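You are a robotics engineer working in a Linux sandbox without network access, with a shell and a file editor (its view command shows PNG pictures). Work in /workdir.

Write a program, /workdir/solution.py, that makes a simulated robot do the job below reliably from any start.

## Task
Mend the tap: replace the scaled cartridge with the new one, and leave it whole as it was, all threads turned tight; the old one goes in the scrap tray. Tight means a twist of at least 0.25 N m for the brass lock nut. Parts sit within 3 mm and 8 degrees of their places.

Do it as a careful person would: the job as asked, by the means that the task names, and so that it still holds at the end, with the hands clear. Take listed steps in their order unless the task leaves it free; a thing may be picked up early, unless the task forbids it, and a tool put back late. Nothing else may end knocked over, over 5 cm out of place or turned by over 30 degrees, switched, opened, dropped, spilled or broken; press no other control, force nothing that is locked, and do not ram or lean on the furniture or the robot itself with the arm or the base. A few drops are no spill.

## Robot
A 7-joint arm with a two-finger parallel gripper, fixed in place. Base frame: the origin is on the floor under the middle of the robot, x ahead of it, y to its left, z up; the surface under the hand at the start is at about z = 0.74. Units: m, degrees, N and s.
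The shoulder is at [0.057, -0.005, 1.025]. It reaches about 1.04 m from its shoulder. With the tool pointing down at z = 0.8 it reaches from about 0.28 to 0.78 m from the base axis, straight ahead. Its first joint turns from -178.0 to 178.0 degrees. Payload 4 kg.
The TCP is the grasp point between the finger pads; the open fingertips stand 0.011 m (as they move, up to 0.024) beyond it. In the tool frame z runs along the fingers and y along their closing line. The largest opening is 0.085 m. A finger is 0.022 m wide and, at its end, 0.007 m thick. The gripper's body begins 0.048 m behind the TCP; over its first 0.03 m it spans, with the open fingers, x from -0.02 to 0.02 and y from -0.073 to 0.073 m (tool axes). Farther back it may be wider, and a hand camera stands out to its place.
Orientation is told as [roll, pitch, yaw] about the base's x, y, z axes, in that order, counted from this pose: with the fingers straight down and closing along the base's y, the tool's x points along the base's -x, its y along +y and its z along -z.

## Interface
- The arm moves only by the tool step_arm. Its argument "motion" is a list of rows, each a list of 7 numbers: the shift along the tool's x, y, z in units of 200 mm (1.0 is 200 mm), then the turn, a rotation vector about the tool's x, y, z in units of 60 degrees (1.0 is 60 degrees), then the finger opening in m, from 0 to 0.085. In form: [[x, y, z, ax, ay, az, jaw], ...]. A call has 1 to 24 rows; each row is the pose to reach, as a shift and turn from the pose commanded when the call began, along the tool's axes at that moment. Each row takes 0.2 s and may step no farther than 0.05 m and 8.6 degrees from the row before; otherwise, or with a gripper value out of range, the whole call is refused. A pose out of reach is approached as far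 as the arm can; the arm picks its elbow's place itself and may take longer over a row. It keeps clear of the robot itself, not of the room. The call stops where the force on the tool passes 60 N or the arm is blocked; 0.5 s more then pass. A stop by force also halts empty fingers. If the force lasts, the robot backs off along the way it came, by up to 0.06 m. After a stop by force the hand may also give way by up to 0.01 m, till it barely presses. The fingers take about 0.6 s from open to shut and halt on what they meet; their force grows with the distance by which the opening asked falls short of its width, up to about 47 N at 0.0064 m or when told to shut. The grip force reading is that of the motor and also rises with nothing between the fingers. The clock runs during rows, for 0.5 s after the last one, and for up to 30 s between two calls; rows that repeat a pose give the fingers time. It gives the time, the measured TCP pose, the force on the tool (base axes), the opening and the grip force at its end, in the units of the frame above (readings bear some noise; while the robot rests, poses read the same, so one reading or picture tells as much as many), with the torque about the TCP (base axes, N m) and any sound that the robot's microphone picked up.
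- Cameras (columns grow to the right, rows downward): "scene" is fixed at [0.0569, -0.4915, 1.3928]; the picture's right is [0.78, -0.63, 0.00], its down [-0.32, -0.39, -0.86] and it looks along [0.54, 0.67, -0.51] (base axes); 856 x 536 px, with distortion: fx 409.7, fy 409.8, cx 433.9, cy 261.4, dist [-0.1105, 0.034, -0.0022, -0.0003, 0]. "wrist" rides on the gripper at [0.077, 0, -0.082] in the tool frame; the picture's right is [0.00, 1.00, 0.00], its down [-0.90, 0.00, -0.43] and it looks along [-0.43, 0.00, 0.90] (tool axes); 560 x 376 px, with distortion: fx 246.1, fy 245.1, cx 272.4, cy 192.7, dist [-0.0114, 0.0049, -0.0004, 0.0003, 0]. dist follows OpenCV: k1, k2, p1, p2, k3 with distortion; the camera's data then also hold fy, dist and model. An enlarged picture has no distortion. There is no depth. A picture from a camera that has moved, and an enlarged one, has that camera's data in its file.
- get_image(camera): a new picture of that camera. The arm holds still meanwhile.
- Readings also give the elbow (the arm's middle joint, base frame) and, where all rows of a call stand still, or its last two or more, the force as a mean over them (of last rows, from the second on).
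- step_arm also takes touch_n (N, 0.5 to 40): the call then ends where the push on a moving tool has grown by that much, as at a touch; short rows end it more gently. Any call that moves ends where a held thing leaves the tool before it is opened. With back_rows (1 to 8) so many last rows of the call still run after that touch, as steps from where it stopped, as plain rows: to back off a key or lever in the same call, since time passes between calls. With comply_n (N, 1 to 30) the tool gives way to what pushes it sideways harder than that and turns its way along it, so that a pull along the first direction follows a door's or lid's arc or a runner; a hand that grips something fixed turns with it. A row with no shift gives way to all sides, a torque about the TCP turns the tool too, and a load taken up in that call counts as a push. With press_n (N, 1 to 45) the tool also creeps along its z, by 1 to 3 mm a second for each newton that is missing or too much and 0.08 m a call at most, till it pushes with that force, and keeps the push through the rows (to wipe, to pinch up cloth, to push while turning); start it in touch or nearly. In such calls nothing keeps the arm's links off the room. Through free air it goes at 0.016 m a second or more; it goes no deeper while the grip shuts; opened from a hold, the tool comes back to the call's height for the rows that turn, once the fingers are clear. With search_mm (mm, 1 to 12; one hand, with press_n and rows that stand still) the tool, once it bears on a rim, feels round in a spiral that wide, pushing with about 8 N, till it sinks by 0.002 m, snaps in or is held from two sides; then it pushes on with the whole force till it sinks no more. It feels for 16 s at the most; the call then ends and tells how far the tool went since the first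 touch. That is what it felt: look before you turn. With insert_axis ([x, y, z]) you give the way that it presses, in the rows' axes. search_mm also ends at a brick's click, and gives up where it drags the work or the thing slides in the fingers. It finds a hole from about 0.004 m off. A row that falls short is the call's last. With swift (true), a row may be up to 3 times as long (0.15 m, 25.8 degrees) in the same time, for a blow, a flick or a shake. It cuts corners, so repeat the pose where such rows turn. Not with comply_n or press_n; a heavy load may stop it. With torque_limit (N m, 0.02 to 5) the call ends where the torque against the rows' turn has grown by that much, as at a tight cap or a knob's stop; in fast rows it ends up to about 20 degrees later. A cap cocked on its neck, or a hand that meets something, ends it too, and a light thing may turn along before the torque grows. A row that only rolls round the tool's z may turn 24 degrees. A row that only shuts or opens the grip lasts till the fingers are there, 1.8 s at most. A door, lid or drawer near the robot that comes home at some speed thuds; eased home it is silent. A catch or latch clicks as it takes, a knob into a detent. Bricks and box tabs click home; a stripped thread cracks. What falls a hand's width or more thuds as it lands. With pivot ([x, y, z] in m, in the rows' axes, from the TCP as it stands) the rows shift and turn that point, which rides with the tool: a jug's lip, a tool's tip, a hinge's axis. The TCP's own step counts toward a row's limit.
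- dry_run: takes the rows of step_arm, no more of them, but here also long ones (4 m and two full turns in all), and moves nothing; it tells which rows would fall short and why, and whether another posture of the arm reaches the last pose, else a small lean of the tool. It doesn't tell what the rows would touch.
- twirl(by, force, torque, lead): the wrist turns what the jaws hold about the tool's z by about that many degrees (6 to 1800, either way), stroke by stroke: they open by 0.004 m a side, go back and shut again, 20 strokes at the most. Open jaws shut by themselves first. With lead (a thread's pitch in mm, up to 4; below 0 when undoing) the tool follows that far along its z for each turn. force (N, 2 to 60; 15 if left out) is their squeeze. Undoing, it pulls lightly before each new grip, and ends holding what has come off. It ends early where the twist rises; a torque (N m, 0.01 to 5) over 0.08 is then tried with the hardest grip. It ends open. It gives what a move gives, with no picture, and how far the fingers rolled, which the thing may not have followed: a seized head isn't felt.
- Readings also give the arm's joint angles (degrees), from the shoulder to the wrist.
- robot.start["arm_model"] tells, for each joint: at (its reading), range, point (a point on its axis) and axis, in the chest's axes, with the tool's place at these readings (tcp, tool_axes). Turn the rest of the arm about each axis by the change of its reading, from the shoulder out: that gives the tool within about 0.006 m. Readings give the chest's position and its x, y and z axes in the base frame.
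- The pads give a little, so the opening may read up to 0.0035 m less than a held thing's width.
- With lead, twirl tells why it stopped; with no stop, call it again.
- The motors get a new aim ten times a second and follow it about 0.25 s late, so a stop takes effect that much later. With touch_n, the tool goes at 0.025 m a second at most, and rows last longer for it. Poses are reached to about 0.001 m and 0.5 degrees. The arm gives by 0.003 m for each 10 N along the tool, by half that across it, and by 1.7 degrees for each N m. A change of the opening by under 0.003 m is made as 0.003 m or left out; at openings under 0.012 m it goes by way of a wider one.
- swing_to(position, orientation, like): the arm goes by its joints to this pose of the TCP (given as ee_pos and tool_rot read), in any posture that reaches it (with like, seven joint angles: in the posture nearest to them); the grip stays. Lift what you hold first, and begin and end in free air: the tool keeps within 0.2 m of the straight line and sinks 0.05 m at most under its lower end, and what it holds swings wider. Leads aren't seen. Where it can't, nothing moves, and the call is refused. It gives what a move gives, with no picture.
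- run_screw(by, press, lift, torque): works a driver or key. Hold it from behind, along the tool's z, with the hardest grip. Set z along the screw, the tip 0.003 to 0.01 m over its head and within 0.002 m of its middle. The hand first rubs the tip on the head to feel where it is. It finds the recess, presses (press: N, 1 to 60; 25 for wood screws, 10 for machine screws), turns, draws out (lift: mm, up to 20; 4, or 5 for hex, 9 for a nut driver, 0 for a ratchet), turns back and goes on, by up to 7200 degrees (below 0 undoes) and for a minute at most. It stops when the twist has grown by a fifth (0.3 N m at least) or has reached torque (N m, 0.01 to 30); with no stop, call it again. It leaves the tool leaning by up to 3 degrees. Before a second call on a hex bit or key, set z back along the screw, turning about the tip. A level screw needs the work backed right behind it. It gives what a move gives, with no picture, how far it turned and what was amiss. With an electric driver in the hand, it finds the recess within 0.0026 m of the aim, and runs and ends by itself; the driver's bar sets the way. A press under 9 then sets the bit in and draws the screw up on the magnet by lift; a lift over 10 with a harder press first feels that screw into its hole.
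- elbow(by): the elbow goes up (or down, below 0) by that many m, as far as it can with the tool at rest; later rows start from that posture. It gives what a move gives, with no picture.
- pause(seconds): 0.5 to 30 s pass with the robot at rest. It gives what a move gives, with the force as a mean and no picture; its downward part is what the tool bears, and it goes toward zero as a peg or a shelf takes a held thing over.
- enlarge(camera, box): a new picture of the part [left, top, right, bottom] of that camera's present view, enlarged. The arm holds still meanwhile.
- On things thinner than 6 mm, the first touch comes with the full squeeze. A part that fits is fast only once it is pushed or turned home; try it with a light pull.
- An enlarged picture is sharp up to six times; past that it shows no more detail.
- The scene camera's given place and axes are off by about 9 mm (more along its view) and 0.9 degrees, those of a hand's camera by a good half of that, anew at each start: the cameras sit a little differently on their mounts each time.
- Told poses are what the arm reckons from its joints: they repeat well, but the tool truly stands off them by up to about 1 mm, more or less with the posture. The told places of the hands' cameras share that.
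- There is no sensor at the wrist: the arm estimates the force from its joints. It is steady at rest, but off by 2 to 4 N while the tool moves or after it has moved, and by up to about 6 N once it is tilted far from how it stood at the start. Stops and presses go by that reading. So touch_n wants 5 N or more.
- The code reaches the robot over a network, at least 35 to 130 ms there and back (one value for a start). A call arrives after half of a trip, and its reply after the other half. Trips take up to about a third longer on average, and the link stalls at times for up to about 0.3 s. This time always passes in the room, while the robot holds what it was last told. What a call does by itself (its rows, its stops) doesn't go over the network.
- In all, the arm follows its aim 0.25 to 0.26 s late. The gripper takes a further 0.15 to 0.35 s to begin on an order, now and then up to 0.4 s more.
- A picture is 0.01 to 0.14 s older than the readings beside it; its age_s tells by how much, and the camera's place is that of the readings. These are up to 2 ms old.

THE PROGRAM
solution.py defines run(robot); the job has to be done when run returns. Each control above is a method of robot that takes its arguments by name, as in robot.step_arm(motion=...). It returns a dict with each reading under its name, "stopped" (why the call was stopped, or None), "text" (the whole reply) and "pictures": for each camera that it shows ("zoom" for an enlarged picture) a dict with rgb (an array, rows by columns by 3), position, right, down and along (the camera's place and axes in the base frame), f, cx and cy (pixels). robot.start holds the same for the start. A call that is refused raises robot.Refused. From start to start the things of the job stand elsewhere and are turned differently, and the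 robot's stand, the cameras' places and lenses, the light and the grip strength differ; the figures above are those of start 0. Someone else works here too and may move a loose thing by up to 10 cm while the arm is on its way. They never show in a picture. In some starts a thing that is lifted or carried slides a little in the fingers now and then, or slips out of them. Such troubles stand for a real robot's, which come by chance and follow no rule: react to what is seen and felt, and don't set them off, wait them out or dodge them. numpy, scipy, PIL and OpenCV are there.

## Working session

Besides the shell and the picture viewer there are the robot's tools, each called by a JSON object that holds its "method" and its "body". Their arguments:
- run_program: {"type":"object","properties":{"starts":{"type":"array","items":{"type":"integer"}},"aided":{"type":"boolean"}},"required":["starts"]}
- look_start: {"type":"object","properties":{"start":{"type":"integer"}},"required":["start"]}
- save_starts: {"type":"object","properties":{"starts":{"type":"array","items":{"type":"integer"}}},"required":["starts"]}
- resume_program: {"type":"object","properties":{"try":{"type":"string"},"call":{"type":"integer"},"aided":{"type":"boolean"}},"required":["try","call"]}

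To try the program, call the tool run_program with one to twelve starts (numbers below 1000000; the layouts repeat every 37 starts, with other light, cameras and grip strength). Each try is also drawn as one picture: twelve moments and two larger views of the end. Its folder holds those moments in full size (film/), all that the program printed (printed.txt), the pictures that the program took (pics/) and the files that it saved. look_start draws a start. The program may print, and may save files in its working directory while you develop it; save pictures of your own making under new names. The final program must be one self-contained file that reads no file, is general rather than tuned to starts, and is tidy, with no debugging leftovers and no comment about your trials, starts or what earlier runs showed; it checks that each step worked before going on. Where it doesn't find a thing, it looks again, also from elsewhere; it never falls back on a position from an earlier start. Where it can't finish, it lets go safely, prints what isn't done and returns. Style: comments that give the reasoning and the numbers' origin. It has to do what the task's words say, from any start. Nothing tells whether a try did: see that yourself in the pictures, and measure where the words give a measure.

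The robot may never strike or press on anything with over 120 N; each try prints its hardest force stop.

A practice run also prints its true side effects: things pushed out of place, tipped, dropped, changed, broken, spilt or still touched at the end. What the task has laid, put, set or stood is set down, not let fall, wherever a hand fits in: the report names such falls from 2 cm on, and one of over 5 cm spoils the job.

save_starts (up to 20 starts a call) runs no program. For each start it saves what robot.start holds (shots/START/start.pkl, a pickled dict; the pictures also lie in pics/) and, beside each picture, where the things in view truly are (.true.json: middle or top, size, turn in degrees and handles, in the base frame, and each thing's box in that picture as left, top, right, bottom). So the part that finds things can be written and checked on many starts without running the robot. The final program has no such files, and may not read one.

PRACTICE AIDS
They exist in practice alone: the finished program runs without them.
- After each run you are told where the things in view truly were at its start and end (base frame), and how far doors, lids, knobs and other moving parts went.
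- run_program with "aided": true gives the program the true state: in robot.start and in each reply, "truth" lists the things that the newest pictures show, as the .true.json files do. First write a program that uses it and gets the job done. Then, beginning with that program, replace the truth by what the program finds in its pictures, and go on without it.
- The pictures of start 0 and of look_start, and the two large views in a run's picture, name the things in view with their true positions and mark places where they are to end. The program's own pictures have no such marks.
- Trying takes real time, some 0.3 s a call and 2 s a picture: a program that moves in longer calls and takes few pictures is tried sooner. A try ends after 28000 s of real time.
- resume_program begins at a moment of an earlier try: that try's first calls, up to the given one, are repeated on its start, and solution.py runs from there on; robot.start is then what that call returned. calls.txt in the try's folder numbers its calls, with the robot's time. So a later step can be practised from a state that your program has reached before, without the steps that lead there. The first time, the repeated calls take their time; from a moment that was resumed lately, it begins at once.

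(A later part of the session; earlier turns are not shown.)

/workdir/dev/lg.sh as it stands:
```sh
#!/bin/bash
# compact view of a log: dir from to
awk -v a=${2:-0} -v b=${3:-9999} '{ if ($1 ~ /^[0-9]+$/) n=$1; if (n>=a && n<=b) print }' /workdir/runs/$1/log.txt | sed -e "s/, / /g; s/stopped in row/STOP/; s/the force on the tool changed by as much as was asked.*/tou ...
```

```bash
cd /workdir && dev/lg.sh 016_start4 9 170 190
```

```text
9 hover t10.3 n6 [134.0 -468.2 268.6] [0.1 0.2 89.7] F [-1.7 -0.77 0.19] Tz 0.13 op 85.1 0 q7 -18  
   fit WHOLE_TAP 0.62 [149.7 -550.0 0] [0 0 89.8] 1980
   fit TRAY 0.44 [358.4 -495.2 0] [0 0 142.6] 1436
   fit TRAY 0.46 [359.9 -492.9 0] [0 0 143.6] 1258
   fit TRAY 0.61 [361.1 -491.5 0] [0 0 142.9] 1482
   fit TRAY 0.44 [362.7 -493.2 0] [0 0 143.3] 2135
=== done survey True tap [149.7 -550.0 0]
   leaflet ([27.4 -748.3 0] [0 0 91.3]) cam [-0.9 7.1 3.7] [-0.5 0.2 -0.2] new [ 0.04572615 -0.67761673]
12 grip_on_tap t18.9 n4 [149.7 -550.2 211.1] [0 0 89.8] F [-0.04 -0.9 0.43] Tz -0.01 op 60.5 0 q7 -19  
13 reach_down t21.6 n6 [150.0 -550.6 165.1] [0 0 89.8] F [-0.6 0.3 2.9] Tz 0.12 op 60.5 0 q7 -20 {'touch_n': 7} 
14 grip_on_tap t23.1 n2 [150.2 -550.6 165.1] [-0.1 0 89.8] F [-0.86 0.32 2.54] Tz 0.14 op 41.9 42 q7 -20  
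15 strain t24.9 n6 [150.1 -550.6 165.1] [-0.1 0 89.8] F [0.26 -4.86 -15.92] Tz 0.12 op 41.9 42 q7 -20  
16 strain t26.5 n5 [150.6 -550.9 187.3] [0 0.1 89.8] F [-0.28 -0.43 -0.32] Tz 0.07 op 41.9 42 q7 -20  ['heard: pop']
17 lift_clear t27.5 n2 [150.3 -550.0 187.8] [0 0.1 89.8] F [-0.3 -1.0 -1.2] Tz 0.16 op 41.9 42 q7 -20  
   note regard [0.6195] [0.5 0.1 -1.0] [0 0.1 0]
  T mixer lever [0.15 -0.512 0.92] 180.0 tilt 0 [0.904 0.936]
19 touch_down t31.4 n15 [-51.6 -557.5 58.4] [-0.2 0 78.1] F [-1.22 -0.84 -0.73] Tz 0.05 op 41.9 42 q7 -12  
20 touch_down t33.8 n8 [-51.2 -557.2 23.5] [-0.2 0 78.1] F [-1.4 0.7 1.8] Tz 0.16 op 41.9 42 q7 -12 {'touch_n': 6} ['STOP 7: touch
21 park t35.1 n2 [-51.2 -557.2 23.4] [-0.2 0 78.1] F [-1.49 0.83 1.77] Tz 0.16 op 60.0 0 q7 -12  
22 rise t36.3 n3 [-50.9 -557.5 73.5] [-0.2 0 78.1] F [-0.6 -1.2 0.5] Tz 0.06 op 60.0 0 q7 -11  
=== done take_off lever True tap [150.1 -550.0 0]
23 grip_on_tap t38.5 n6 [150.8 -549.9 177.0] [0.1 0.3 9.6] F [0.07 0.17 1.61] Tz 0.14 op 72.8 0 q7 -70  
24 reach_down t41.3 n7 [150.2 -549.5 126.0] [0.3 0.3 9.6] F [-0.2 0.2 0.6] Tz 0.1 op 72.8 0 q7 -68 {'touch_n': 7} 
25 grip_on_tap t43.3 n2 [150.3 -550.5 126.8] [-0.1 0.3 9.7] F [0.06 -1.41 1.03] Tz 0.21 op 55.2 42 q7 -68  
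26 strain t45.1 n6 [150.3 -550.6 126.8] [0 0.4 9.7] F [0.22 -5.89 -16.43] Tz 0.23 op 55.2 42 q7 -68  
27 strain t46.7 n5 [150.6 -551.2 148.6] [0 0.3 9.7] F [-0.98 -0.03 0.11] Tz 0.06 op 55.2 41 q7 -69  ['heard: pop']
28 lift_clear t48.3 n5 [150.5 -550.3 185.5] [0 0.3 9.7] F [-0.2 -1.5 -0.7] Tz 0.1 op 55.2 41 q7 -70  
   note regard [0.5487] [0.4 0 3.1] [-2.9 -0.5 0]
  T dome shroud [0.15 -0.549 0.92] -180.0 tilt 0 [0.904 0.936]
30 touch_down t52.4 n16 [234.7 -336.1 53.4] [0.2 3.3 27.4] F [0.16 -0.07 -0.13] Tz 0.11 op 55.2 42 q7 -65  
31 touch_down t54.5 n8 [234.2 -336.6 22.4] [0.2 3.3 27.4] F [-0.8 -0.3 0.8] Tz 0.14 op 55.2 42 q7 -62 {'touch_n': 6} ['STOP 5: touch
32 park t55.9 n2 [234.2 -336.4 23.3] [0.2 3.3 27.4] F [-1.41 -0.08 0.32] Tz 0.08 op 73.3 0 q7 -62  
33 rise t57.1 n3 [234.8 -336.7 73.3] [0.1 3.3 27.4] F [-0.9 -0.5 0.9] Tz 0.13 op 73.3 0 q7 -66  
=== done take_off shroud True tap [150.1 -550.4 0]
34 grip_on_tap t60.5 n12 [149.9 -550.7 166.1] [-0.2 0 -45.5] F [-1.01 -1.14 1.1] Tz 0.08 op 65.9 0 q7 -117  
35 reach_down t62.7 n5 [150.1 -550.4 130.8] [-0.2 0.1 -45.5] F [-1.4 -0.7 0] Tz 0.11 op 65.9 0 q7 -115 {'touch_n': 7} 
36 grip_on_tap t64.8 n2 [150.2 -550.4 131.1] [-0.2 0 -45.5] F [-1.36 -0.53 0.34] Tz 0.22 op 48.8 42 q7 -115  
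37 unscrew t70.2 n16 [150.0 -550.7 132.9] [0.1 -0.2 -115.7] F [-0.9 0.8 -8.2] Tz 0.11 op 48.8 42 q7 106  
38 regrip_nut t71.7 n3 [151.2 -550.6 134.0] [0.1 -0.2 -115.7] F [-1.17 0.81 0.63] Tz 0.26 op 66.9 0 q7 106  
39 regrip_nut t76.7 n15 [150.6 -549.9 132.2] [-0.1 0 -45.7] F [-1.2 -0.1 1.1] Tz 0.13 op 66.9 0 q7 -112  
40 regrip_nut t78.6 n2 [150.2 -550.3 132.5] [-0.1 -0.1 -45.6] F [-1.61 0.11 1.41] Tz -0.05 op 48.3 41 q7 -112  
41 unscrew t83.8 n16 [150.1 -550.4 133.9] [0.1 -0.4 -115.7] F [-3.1 0.8 -7.5] Tz 0.09 op 48.3 41 q7 112  
42 regrip_nut t85.4 n3 [150.7 -550.6 134.9] [-0.1 -0.2 -115.7] F [-0.81 -0.75 -0.58] Tz 0.1 op 66.4 0 q7 113  
43 regrip_nut t90.4 n15 [150.9 -550.0 133.8] [-0.1 -0.1 -45.5] F [-2.0 -1.3 0.3] Tz 0.15 op 66.4 0 q7 -110  
44 regrip_nut t92.3 n2 [150.1 -550.4 134.1] [-0.2 -0.2 -45.7] F [-2.1 -1.62 -0.39] Tz 0.12 op 48.3 42 q7 -110  
45 unscrew t97.5 n16 [150.2 -550.6 135.6] [0 -0.3 -115.4] F [-0.5 -0.6 -9.6] Tz 0 op 48.3 42 q7 113  
46 regrip_nut t99.1 n3 [150.7 -550.3 136.5] [-0.1 -0.2 -115.5] F [-1.95 -0.42 0.8] Tz 0.29 op 66.4 0 q7 113  
47 regrip_nut t104.1 n15 [150.7 -550.4 134.8] [-0.2 -0.3 -45.9] F [0.7 1.2 0] Tz 0.11 op 66.4 0 q7 -110  
48 regrip_nut t106.0 n2 [150.3 -550.4 134.8] [-0.2 -0.3 -45.9] F [0.66 1.07 0.2] Tz 0.1 op 48.8 42 q7 -110  
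49 unscrew t111.3 n16 [150.4 -550.4 139.2] [0.2 -0.1 -115.3] F [-2.2 0.3 0.3] Tz 0.12 op 48.8 42 q7 114  
50 unscrew t112.5 n3 [150.6 -550.0 144.7] [0.2 -0.2 -115.4] F [-1.8 -0.5 0.4] Tz -0.07 op 48.8 41 q7 114  
51 lift_clear t114.3 n6 [150.4 -550.2 188.1] [0.2 -0.2 -115.4] F [-0.3 0.9 -0.3] Tz 0.11 op 48.8 42 q7 117  
   note regard [0.5485] [0 0.2 0.3] [-0.4 0.4 0]
  T brass lock nut [0.15 -0.549 0.913] -99.0 tilt 1 [0.904 0.922]
53 touch_down t118.3 n15 [42.6 -380.0 58.7] [-0.1 -0.4 -152.6] F [-0.35 -0.42 0.47] Tz 0.18 op 48.8 42 q7 76  
54 touch_down t120.8 n8 [42.5 -379.9 23.6] [-0.1 -0.3 -152.6] F [-0.4 1.1 0.9] Tz 0.23 op 48.8 42 q7 71 {'touch_n': 6} ['STOP 7: touch
55 park t122.1 n2 [42.5 -379.9 23.6] [-0.1 -0.3 -152.6] F [-0.62 0.85 0.69] Tz 0.24 op 65.9 0 q7 71  
56 rise t123.3 n3 [42.6 -380.1 73.4] [0 -0.4 -152.6] F [0.2 0.2 -0.2] Tz 0.06 op 65.9 0 q7 78  
=== done take_off nut True tap [150.2 -550.3 0]
57 grip_on_tap t125.8 n9 [150.5 -549.8 196.5] [0.2 0.1 99.3] F [-0.66 -0.56 0.76] Tz 0.03 op 54.1 0 q7 9  
58 reach_down t128.6 n6 [150.1 -549.8 147.4] [0.2 0.1 99.4] F [-0.9 -0.8 1.1] Tz 0.34 op 54.1 0 q7 10 {'touch_n': 7} 
59 grip_on_tap t129.9 n2 [150.1 -549.8 147.4] [0.2 0.1 99.4] F [-0.75 -0.89 0.86] Tz 0.29 op 23.7 42 q7 10  
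60 strain t131.7 n6 [149.7 -550.0 158.3] [0.2 0.1 99.3] F [0.57 -0.08 0] Tz 0.18 op 23.7 42 q7 10  
61 lift_clear t133.3 n5 [149.7 -550.2 193.9] [0.2 0.1 99.4] F [-0.7 -1.1 -0.7] Tz 0.08 op 23.7 42 q7 9  
   note regard [0.4819] [0.8 0.1 -0.4] [0 0.2 0]
  T scaled cartridge [0.15 -0.549 0.907] -180.0 tilt 0 [0.871 0.942]
63 hover t136.8 n13 [306.6 -401.8 189.5] [0 0.3 121.4] F [-1.86 -0.25 0.16] Tz 0.31 op 23.7 42 q7 6  
   fit TRAY 0.42 [359.4 -492.9 0] [0 0 142.4] 1009
65 touch_down t139.2 n6 [358.5 -494.0 101.5] [0 0.3 121.4] F [-0.21 -1.28 -0.76] Tz 0.09 op 23.7 42 q7 8  
66 touch_down t141.8 n8 [359.2 -494.4 66.5] [-0.1 0.3 121.4] F [-0.3 -0.8 0.4] Tz 0.17 op 23.7 42 q7 8 {'touch_n': 6} ['STOP 7: touch
67 scrap t143.1 n2 [359.2 -494.5 66.5] [-0.1 0.3 121.3] F [-0.29 -0.98 0.46] Tz 0.17 op 54.4 0 q7 8  
68 rise t144.3 n3 [358.6 -494.3 116.0] [0 0.3 121.4] F [-0.3 -1.5 1.1] Tz -0.06 op 54.4 0 q7 7  
69 hover t145.7 n4 [319.5 -428.6 138.4] [0 0 121.0] F [-1.37 0.06 0.13] Tz 0.14 op 85.1 0 q7 7  
   fit CARTRIDGE 0.51 [359.2 -494.9 4.0] [0 0 113.0] 298
   fit TRAY 0.44 [360.1 -492.7 0] [0 0 142.9] 1104
=== done scrap True tap [150.2 -550.3 0]
72 hover t150.0 n11 [47.0 -599.9 140.2] [0.1 0.2 88.6] F [-1.36 0.13 -0.29] Tz 0.07 op 85.1 0 q7 11  
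   fit CARTRIDGE 0.66 [45.9 -679.3 0] [0 0 165.7] 308
74 pick t152.2 n4 [45.1 -678.1 102.1] [0 0.2 88.6] F [-0.83 -1.19 -0.08] Tz 0.01 op 54.4 0 q7 8  
   note pick [0.5692 359.1554] [-0.2 -0.2 0] [0 0 0.2]
76 reach_down t154.7 n5 [45.4 -677.8 62.2] [0.1 0.1 88.6] F [-1.0 0 0.7] Tz 0.28 op 54.4 0 q7 8 {'touch_n': 7} 
77 pick t156.3 n2 [45.3 -677.9 62.5] [0.1 0.2 88.6] F [-1.22 -0.09 0.85] Tz 0.28 op 23.7 41 q7 8  
78 rise t157.2 n2 [44.6 -677.8 93.5] [0.1 0.2 88.6] F [-1.6 0.1 -0.9] Tz 0.05 op 23.7 42 q7 8  
   note regard [0.5919] [-0.3 -0.8 0.2] [-0.9 -0.2 0]
  T new cartridge [0.043 -0.679 0.806] -104.0 tilt 0 [0.771 0.842]
80 put_on t161.5 n14 [151.4 -549.5 198.0] [0 0.5 12.4] F [-0.18 0.34 0.22] Tz 0.31 op 23.7 42 q7 -70  
   note regard [0.5717] [0.2 0.2 0.6] [-0.4 -0.1 0]
  T new cartridge [0.149 -0.548 0.911] 179.0 tilt 0 [0.875 0.946]
82 put_on t162.9 n3 [150.9 -548.7 189.4] [0 0.5 12.4] F [0 -0.49 0.28] Tz -0.04 op 23.7 41 q7 -69  
83 lower_onto_tap t165.5 n10 [151.9 -549.6 147.5] [-0.1 0.3 12.5] F [2.7 0.3 5.5] Tz 0.31 op 23.7 41 q7 -68 {'touch_n': 7} 
84 put_on t167.3 n2 [151.9 -549.6 147.4] [-0.1 0.2 12.5] F [0.19 0.29 0.25] Tz 0.27 op 54.4 0 q7 -68  
85 press_home t168.9 n5 [149.5 -549.6 193.8] [-0.1 0.2 12.4] F [0.8 -0.2 -1.0] Tz -0.02 op 54.4 0 q7 -69  
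86 press_home t170.4 n2 [149.6 -549.6 193.6] [-0.1 0.3 12.4] F [0.67 -0.38 -1.05] Tz -0.02 op 0 33 q7 -69  
87 press_home t172.3 n5 [149.8 -549.3 179.8] [-0.1 0.2 12.4] F [-1.2 0.2 -0.1] Tz 0.23 op 0 34 q7 -68 {'touch_n': 6} ['STOP 5: touch
88 strain t173.7 n4 [149.8 -549.9 179.5] [-0.5 0.2 12.4] F [-0.74 1.43 10.79] Tz 0.21 op 0 32 q7 -68  
89 strain t174.9 n3 [149.8 -549.9 179.5] [-0.5 0.2 12.5] F [-0.69 2.47 14.1] Tz 0.19 op 0 32 q7 -68  
90 press_home t175.8 n2 [149.8 -550.1 179.5] [-0.2 0.2 12.4] F [-1.2 1.1 3.8] Tz 0.36 op 0 32 q7 -68  
   note press_home ['new cartridge' 'press' False 0]
91 press_home t176.8 n2 [150.8 -550.3 199.7] [-0.2 0.3 12.5] F [-0.4 -0.7 0.3] Tz 0.12 op 0 34 q7 -69  
92 rise t177.8 n2 [149.9 -550.3 229.5] [-0.2 0.3 12.4] F [0.1 0.3 0] Tz -0.02 op 0 34 q7 -70  
=== done put_on new cartridge True tap [150.2 -550.3 0]
93 hover t180.1 n7 [46.9 -302.5 138.9] [0 0 87.2] F [-0.91 0.46 -0.63] Tz 0.27 op 85.1 0 q7 -14  
   fit NUT 0.87 [42.1 -379.3 0] [0 0 -0.5] 277
95 pick t182.1 n4 [41.9 -378.6 45.1] [0 -0.1 87.1] F [-0.14 -1.5 -0.75] Tz 0.26 op 66.4 0 q7 -22  
   note pick [0.582 283.1936] [0.1 0 0] [0 0 -0.5]
97 reach_down t183.9 n4 [42.6 -379.2 22.1] [0 0 87.2] F [-0.3 -0.4 2.0] Tz 0.32 op 66.4 0 q7 -25 {'touch_n': 7} 
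98 pick t186.0 n2 [42.6 -379.3 22.3] [0 0 87.1] F [-0.23 -0.59 2.06] Tz 0.33 op 48.8 42 q7 -25  
99 rise t187.0 n2 [42.8 -379.2 52.8] [0 0 87.1] F [-0.6 -0.4 -0.2] Tz 0.1 op 48.8 41 q7 -22  
   note regard [0.6398] [-0.2 -1.2 1.0] [-0.9 0 0]
  T brass lock nut [0.043 -0.379 0.779] -136.0 tilt 0 [0.77 0.787]
101 put_on t193.2 n21 [149.7 -550.4 190.6] [0.3 0.1 -116.0] F [-0.52 -0.47 -0.22] Tz 0.06 op 48.8 42 q7 115  
   note regard [0.6069] [0 -1.2 0.8] [-1.3 0 0]
  T brass lock nut [0.15 -0.549 0.917] 21.0 tilt 0 [0.908 0.926]
103 put_on t194.9 n5 [149.8 -549.9 164.2] [0.3 0.1 -116.0] F [-0.67 0.88 0.23] Tz 0.14 op 48.8 42 q7 114  
104 lower_onto_tap t197.2 n8 [149.7 -551.4 135.1] [0.2 0 -116.0] F [-1.7 -0.8 0.2] Tz 0.2 op 48.8 42 q7 112 {'touch_n': 7} ['STOP 8: touch
105 screw t198.0 n1 [149.7 -551.4 135.1] [0.2 0 -116.1] F [-1.7 -4.6 4.4] Tz 0.23 op 48.8 41 q7 112  
106 screw t203.0 n15 [150.6 -550.8 133.4] [0.1 -0.3 -45.8] F [-0.9 -3.6 1.9] Tz 0.24 op 48.8 42 q7 -109 {'torque_limit': 0.45} 
107 regrip_nut t204.6 n3 [150.6 -549.6 133.0] [0.3 0.1 -45.8] F [-0.58 -0.23 0.68] Tz 0.29 op 65.6 0 q7 -109  
108 regrip_nut t209.5 n15 [150.1 -549.4 133.6] [-0.2 0 -115.3] F [-0.4 -0.4 0.9] Tz 0.1 op 65.6 0 q7 108  
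109 regrip_nut t211.6 n2 [150.7 -549.3 133.8] [-0.1 0 -115.4] F [-0.68 -0.38 0.42] Tz 0.08 op 48.3 42 q7 108  
110 screw t212.6 n2 [150.7 -549.3 133.8] [-0.1 -0.1 -115.4] F [-1.2 0.8 5.2] Tz 0.08 op 48.3 42 q7 108  
111 screw t218.8 n15 [149.4 -549.5 132.3] [0 0.1 -45.6] F [-2.0 0.6 4.2] Tz 0.15 op 48.3 42 q7 -107 {'torque_limit': 0.45} 
112 regrip_nut t220.6 n3 [150.7 -548.9 131.8] [0 0.1 -45.6] F [-0.78 0.17 0.76] Tz 0.16 op 66.4 0 q7 -108  
113 regrip_nut t225.6 n15 [151.1 -549.3 132.1] [-0.3 -0.1 -115.6] F [-0.3 -1.3 1.9] Tz 0.14 op 66.4 0 q7 108  
114 regrip_nut t227.4 n2 [150.8 -549.3 132.2] [-0.4 -0.1 -115.6] F [-0.47 -0.83 2.01] Tz 0.13 op 48.8 42 q7 108  
115 screw t228.4 n2 [150.8 -549.3 132.2] [-0.4 -0.2 -115.6] F [-1.8 1.2 8.0] Tz 0.14 op 48.8 42 q7 108  
116 screw t233.4 n15 [149.4 -549.3 130.8] [-0.1 0.2 -45.5] F [-4.5 -2.0 2.3] Tz 0.16 op 48.8 41 q7 -107 {'torque_limit': 0.45} 
117 regrip_nut t234.9 n3 [150.8 -548.9 130.6] [-0.1 0.2 -45.6] F [-0.76 0.62 0.93] Tz -0.01 op 66.9 0 q7 -108  
118 regrip_nut t239.9 n15 [150.7 -549.6 130.8] [-0.2 0.2 -115.2] F [0.2 1.4 0.3] Tz 0 op 66.9 0 q7 109  
119 regrip_nut t241.8 n2 [150.7 -549.4 130.9] [-0.3 0.2 -115.6] F [-0.29 1.88 0.85] Tz -0.03 op 48.8 42 q7 108  
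120 screw t242.7 n2 [150.7 -549.4 130.9] [-0.3 0.2 -115.6] F [-1.3 3.5 6.6] Tz -0.01 op 48.8 41 q7 108  
121 screw t249.6 n24 [149.3 -551.5 129.9] [-0.1 0 45.4] F [-1.5 0.3 0.7] Tz 0.23 op 48.8 42 q7 -29 {'torque_limit': 0.45} ['STOP 20: the torque grew by the amount asked; the commanded pose i
122 screw t252.2 n9 [149.2 -551.4 129.7] [0 0.1 39.7] F [-1.7 -0.4 1.7] Tz 0.17 op 48.8 42 q7 -34 {'torque_limit': 0.45} ['STOP 5: the torque grew by the amount asked; the commanded pose is 
123 put_on t253.6 n2 [149.2 -551.4 129.7] [0 0 39.8] F [-0.98 -0.53 1.34] Tz 0.13 op 65.9 0 q7 -34  
124 rise t254.5 n2 [149.2 -551.6 159.7] [0 0.1 39.8] F [-1.6 -0.3 0.6] Tz -0.04 op 65.9 0 q7 -35  
=== done put_on nut True tap [150.3 -550.3 0]
125 hover t256.6 n7 [196.8 -268.4 139.0] [0.1 0 117.6] F [0.21 0.06 -0.21] Tz 0.12 op 84.8 0 q7 8  
   fit SHROUD 0.65 [232.7 -337.1 0] [0 0 1.4] 213
127 pick t258.6 n4 [231.8 -336.8 58.4] [0 -0.1 117.5] F [-0.67 -0.13 -0.28] Tz 0.21 op 72.8 0 q7 14  
   note pick [0.319 181.1367] [0 0.2 0] [0 0 -1.1]
129 reach_down t261.1 n5 [231.5 -336.1 21.7] [0 -0.1 117.5] F [-1.2 -0.3 0.9] Tz 0.15 op 72.8 0 q7 16 {'touch_n': 7} 
130 pick t263.1 n2 [231.5 -336.0 21.7] [0 -0.1 117.5] F [-1.13 -0.23 0.98] Tz 0.15 op 55.2 42 q7 16  
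131 rise t264.1 n2 [231.5 -335.8 52.1] [0 -0.2 117.5] F [-0.1 0.2 -0.4] Tz 0.1 op 55.2 41 q7 15  
   note regard [0.5153] [0.4 -0.6 3.6] [1.7 0.9 0]
  T dome shroud [0.232 -0.337 0.787] -162.0 tilt 0 [0.771 0.803]
133 put_on t268.1 n14 [149.2 -547.0 186.9] [-0.1 1.9 99.7] F [-0.43 -0.41 0.56] Tz 0.13 op 55.2 42 q7 12  
   note regard [0.531] [-0.1 0.2 -0.2] [0.2 0.1 0]
  T dome shroud [0.149 -0.548 0.922] -180.0 tilt 2 [0.904 0.939]
135 put_on t269.8 n5 [149.6 -548.0 156.9] [-0.1 1.9 99.7] F [-0.67 0.03 1.38] Tz 0.13 op 55.2 42 q7 13  
136 lower_onto_tap t272.2 n8 [150.0 -548.1 128.2] [-0.1 1.9 99.7] F [-1.5 -0.1 1.5] Tz 0.13 op 55.2 42 q7 14 {'touch_n': 7} ['STOP 8: touch
137 put_on t273.5 n2 [149.8 -547.3 128.0] [-0.1 1.9 99.7] F [-1.28 -0.3 0.96] Tz 0.04 op 73.3 0 q7 14  
138 press_home t274.9 n4 [150.3 -549.4 173.0] [0.1 0.1 99.7] F [-0.9 0.5 1.7] Tz 0.13 op 73.3 0 q7 12  
139 press_home t276.5 n2 [150.4 -549.4 172.8] [0.1 0.1 99.7] F [-0.95 0.48 1.76] Tz 0.14 op 29.6 0 q7 12  
140 press_home t278.2 n5 [150.5 -550.3 161.6] [0.1 0 99.7] F [-0.6 1.6 1.4] Tz 0.16 op 29.6 0 q7 12 {'touch_n': 6} ['STOP 5: touch
141 strain t279.8 n5 [150.2 -550.6 161.3] [0 0.5 99.7] F [-1.24 3.78 16.38] Tz 0.18 op 30.1 2 q7 13  
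142 strain t281.4 n5 [150.0 -550.2 159.7] [-0.2 0.8 99.8] F [-1.19 7.69 31.73] Tz 0.18 op 30.7 5 q7 13  ['heard: snap']
143 press_home t282.6 n3 [150.3 -550.1 160.4] [0.1 0.3 99.8] F [-0.5 -0.6 6.1] Tz 0.14 op 29.6 0 q7 12  
   note press_home ['shroud' 'press' True 0.0013]
144 press_home t283.6 n2 [150.2 -549.6 179.3] [0.1 0.1 99.7] F [-1.1 1.0 0.4] Tz 0.15 op 29.6 0 q7 12  
145 rise t284.5 n2 [149.2 -549.9 208.9] [0.1 0.1 99.7] F [0.9 0 1.1] Tz 0.23 op 29.6 0 q7 11  
=== done put_on shroud True tap [150.3 -550.3 0]
146 hover t286.4 n6 [-27.5 -444.4 139.7] [-0.1 0 78.2] F [-1.45 0.23 0.26] Tz -0.02 op 84.8 0 q7 17  
   fit LEVER 0.5 [-51.0 -557.4 0] [0 0 77.1] 426
148 pick t289.1 n5 [-51.3 -556.8 59.7] [-0.1 0.1 77.3] F [-2.11 -0.32 -0.22] Tz 0.2 op 60.0 0 q7 16  
   note pick [0.5613 393.1988] [0.1 0.1 0] [0 0 0]
150 reach_down t291.5 n5 [-51.3 -556.3 23.4] [-0.2 0 77.3] F [-0.3 -0.2 0.9] Tz -0.02 op 60.0 0 q7 17 {'touch_n': 7} 
151 pick t293.4 n2 [-51.3 -556.0 23.9] [0 -0.1 77.3] F [-0.84 0.01 0.89] Tz 0.19 op 41.9 42 q7 17  
152 rise t294.4 n2 [-51.3 -556.6 54.6] [0 -0.1 77.3] F [-1.1 -0.9 -2.7] Tz 0.02 op 41.9 42 q7 16  
   note regard [0.6583] [1.5 0 -1.6] [0 -0.1 0]
  T mixer lever [-0.044 -0.52 0.786] 168.0 tilt 0 [0.77 0.802]
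154 put_on t298.1 n13 [150.0 -548.6 193.3] [-0.3 -0.3 89.9] F [-0.92 0.15 0.16] Tz 0.07 op 41.9 41 q7 3  
   note regard [0.6221] [1.8 -0.1 -1.1] [0 -0.1 0]
  T mixer lever [0.15 -0.512 0.925] -179.0 tilt 0 [0.909 0.941]
156 put_on t299.4 n3 [150.1 -548.9 184.0] [-0.3 -0.3 89.9] F [-0.96 -0.56 0.62] Tz 0.16 op 41.9 42 q7 3  
157 lower_onto_tap t301.2 n5 [149.9 -549.7 166.5] [-0.3 -0.2 89.9] F [-0.5 -1.0 1.5] Tz 0.15 op 41.9 43 q7 4 {'touch_n': 7} ['STOP 5: touch
158 put_on t302.8 n2 [149.9 -548.6 166.5] [-0.3 -0.2 89.9] F [-0.31 -0.93 1.39] Tz 0.28 op 60.0 0 q7 4  
159 press_home t304.2 n4 [150.3 -549.4 205.7] [0.2 -0.2 89.9] F [-0.1 -0.2 -0.6] Tz 0.1 op 60.0 0 q7 2  
160 press_home t305.9 n2 [150.3 -549.5 205.8] [0.2 -0.1 89.9] F [-0.23 -0.17 -0.68] Tz 0.1 op 0 34 q7 2  
161 press_home t307.7 n5 [150.0 -549.6 191.9] [0.2 -0.2 89.9] F [-1.4 1.0 1.7] Tz 0.13 op 0 33 q7 3 {'touch_n': 6} ['STOP 5: touch
162 strain t309.2 n5 [149.9 -550.0 191.6] [0.1 0.3 89.9] F [-1.7 3.51 17.64] Tz 0.24 op 0 32 q7 3  
163 strain t310.8 n5 [150.3 -549.7 190.5] [-0.1 0.3 89.9] F [-2.14 8.21 33.29] Tz 0.19 op 0 32 q7 3  ['heard: snap']
164 press_home t312.0 n3 [150.4 -549.9 190.6] [0.2 0 89.8] F [-2.1 1.6 4.5] Tz 0.21 op 0 32 q7 3  
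   note press_home ['lever' 'press' True -0.0014]
165 press_home t313.0 n2 [150.4 -549.5 212.3] [0.1 0.4 89.9] F [-0.5 0.5 0.6] Tz -0.07 op 0 34 q7 2  
166 rise t313.9 n2 [150.7 -549.7 242.0] [0.1 0.3 89.8] F [-1.8 0.1 -1.0] Tz 0.07 op 0 34 q7 2  
=== done put_on lever True tap [150.3 -550.3 0]
167 inspect t315.3 n4 [135.0 -467.2 268.1] [0 0.4 89.8] F [-0.69 0.89 1.29] Tz 0.08 op 84.8 0 q7 1  
   note inspect [0.5534 600.3153] [0.2 0.4 0] [0 0 -1.1]
=== done inspect True tap [150.3 -550.3 0]
>>> The tap is mended and the old cartridge is in the tray.
```

```bash
cd /workdir && dev/lg.sh 016_start24 9 27 220
```

```text
9 hover t11.8 n7 [674.2 -1.1 268.2] [0 -0.1 179.6] F [0.12 -1.23 -0.85] Tz 0.02 op 85.1 0 q7 -12  
   fit WHOLE_TAP 0.56 [749.3 1.0 0] [0 0 179.9] 2049
   fit TRAY 0.43 [706.1 262.8 0] [0 0 77.0] 1747
   fit TRAY 0.4 [707.3 264.5 0] [0 0 75.7] 1783
   fit TRAY 0.42 [705.9 264.7 0] [0 0 77.3] 1586
   fit TRAY 0.43 [706.6 264.2 0] [0 0 78.2] 2192
=== done survey True tap [749.3 1.0 0]
   leaflet ([926.8 -165.3 0] [0 0 -177.6]) cam [-3.4 -2.7 0.2] [-0.1 0.3 -0.2] new [ 0.68320873 -0.14637253]
12 grip_on_tap t20.4 n4 [747.0 0.2 211.6] [0 0 179.6] F [0.88 -1.68 -0.54] Tz 0.14 op 60.5 0 q7 -5  
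13 reach_down t23.1 n6 [749.7 0.7 164.7] [0 0 179.6] F [0.2 -1.2 -0.6] Tz 0.13 op 60.5 0 q7 -8 {'touch_n': 7} 
14 grip_on_tap t25.1 n2 [749.7 0.3 165.1] [0.1 0 179.6] F [0.15 -1.38 -0.72] Tz 0.11 op 41.9 42 q7 -8  
15 strain t26.9 n6 [749.7 0.3 165.1] [0.1 -0.2 179.6] F [3.54 0.46 -13.53] Tz 0.09 op 41.9 43 q7 -8  
16 strain t28.5 n5 [749.9 0.3 165.2] [0 -0.9 179.6] F [7.92 -0.07 -14.11] Tz 0.1 op 41.9 42 q7 -7  
17 strain t30.6 n5 [750.1 0.3 165.2] [-0.1 -1.7 179.6] F [8.52 -0.48 -13.82] Tz 0.13 op 41.9 43 q7 -6  ['stops so far: 1' 'STOP 5: the arm was blocked; the commanded pose is now the measured one']
>>> Setback: STOP 5: the arm was blocked; the commanded pose is now the measured one.
18 recover t32.1 n2 [749.4 -0.1 166.0] [0 -1.7 179.6] F [-0.31 -0.87 -1.52] Tz 0.03 op 60.0 0 q7 -6  ['stops so far: 1']
19 rise t33.3 n3 [737.4 0.5 215.5] [0 -1.7 179.6] F [-0.9 -1.7 -0.7] Tz 0.04 op 60.0 0 q7 -5  ['stops so far: 1']
20 grip_on_tap t34.5 n3 [746.5 1.0 211.7] [0 0.1 -179.9] F [-0.07 -1.96 -0.4] Tz 0.06 op 60.0 0 q7 -6  ['stops so far: 1']
21 reach_down t37.2 n6 [748.6 0.4 164.9] [0 0.1 -179.9] F [0.7 -3.8 1.1] Tz 0.08 op 60.0 0 q7 -9 {'touch_n': 7} ['stops so far: 1']
22 grip_on_tap t39.3 n2 [748.6 0.3 165.4] [0.1 0.2 -179.9] F [0.73 -3.82 1.11] Tz 0.08 op 41.9 42 q7 -9  ['stops so far: 1']
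23 strain t41.1 n6 [748.7 0.3 165.4] [0.1 -0.1 -179.9] F [3.02 -4.0 -11.65] Tz 0.07 op 41.9 43 q7 -8  ['stops so far: 1']
24 strain t42.8 n5 [748.9 0.3 165.4] [0 -0.9 -179.9] F [5.48 -2.8 -11.76] Tz 0.07 op 41.9 43 q7 -8  ['stops so far: 1']
25 strain t44.9 n5 [748.9 0.2 165.4] [-0.1 -1.6 -179.9] F [9.8 -3.32 -12.44] Tz 0.08 op 41.9 43 q7 -7  ['stops so far: 2' 'STOP 5: the arm was blocked; the commanded pose is now the measured one']
>>> Setback: STOP 5: the arm was blocked; the commanded pose is now the measured one.
26 recover t46.3 n2 [748.7 0.5 166.1] [-0.1 -1.5 -179.9] F [0.76 -3.57 -0.25] Tz -0.02 op 60.0 0 q7 -7  ['stops so far: 2']
27 rise t47.6 n3 [735.9 0.4 215.8] [-0.1 -1.6 -179.9] F [0.3 -1.3 0.2] Tz -0.01 op 60.0 0 q7 -6  ['stops so far: 2']
```

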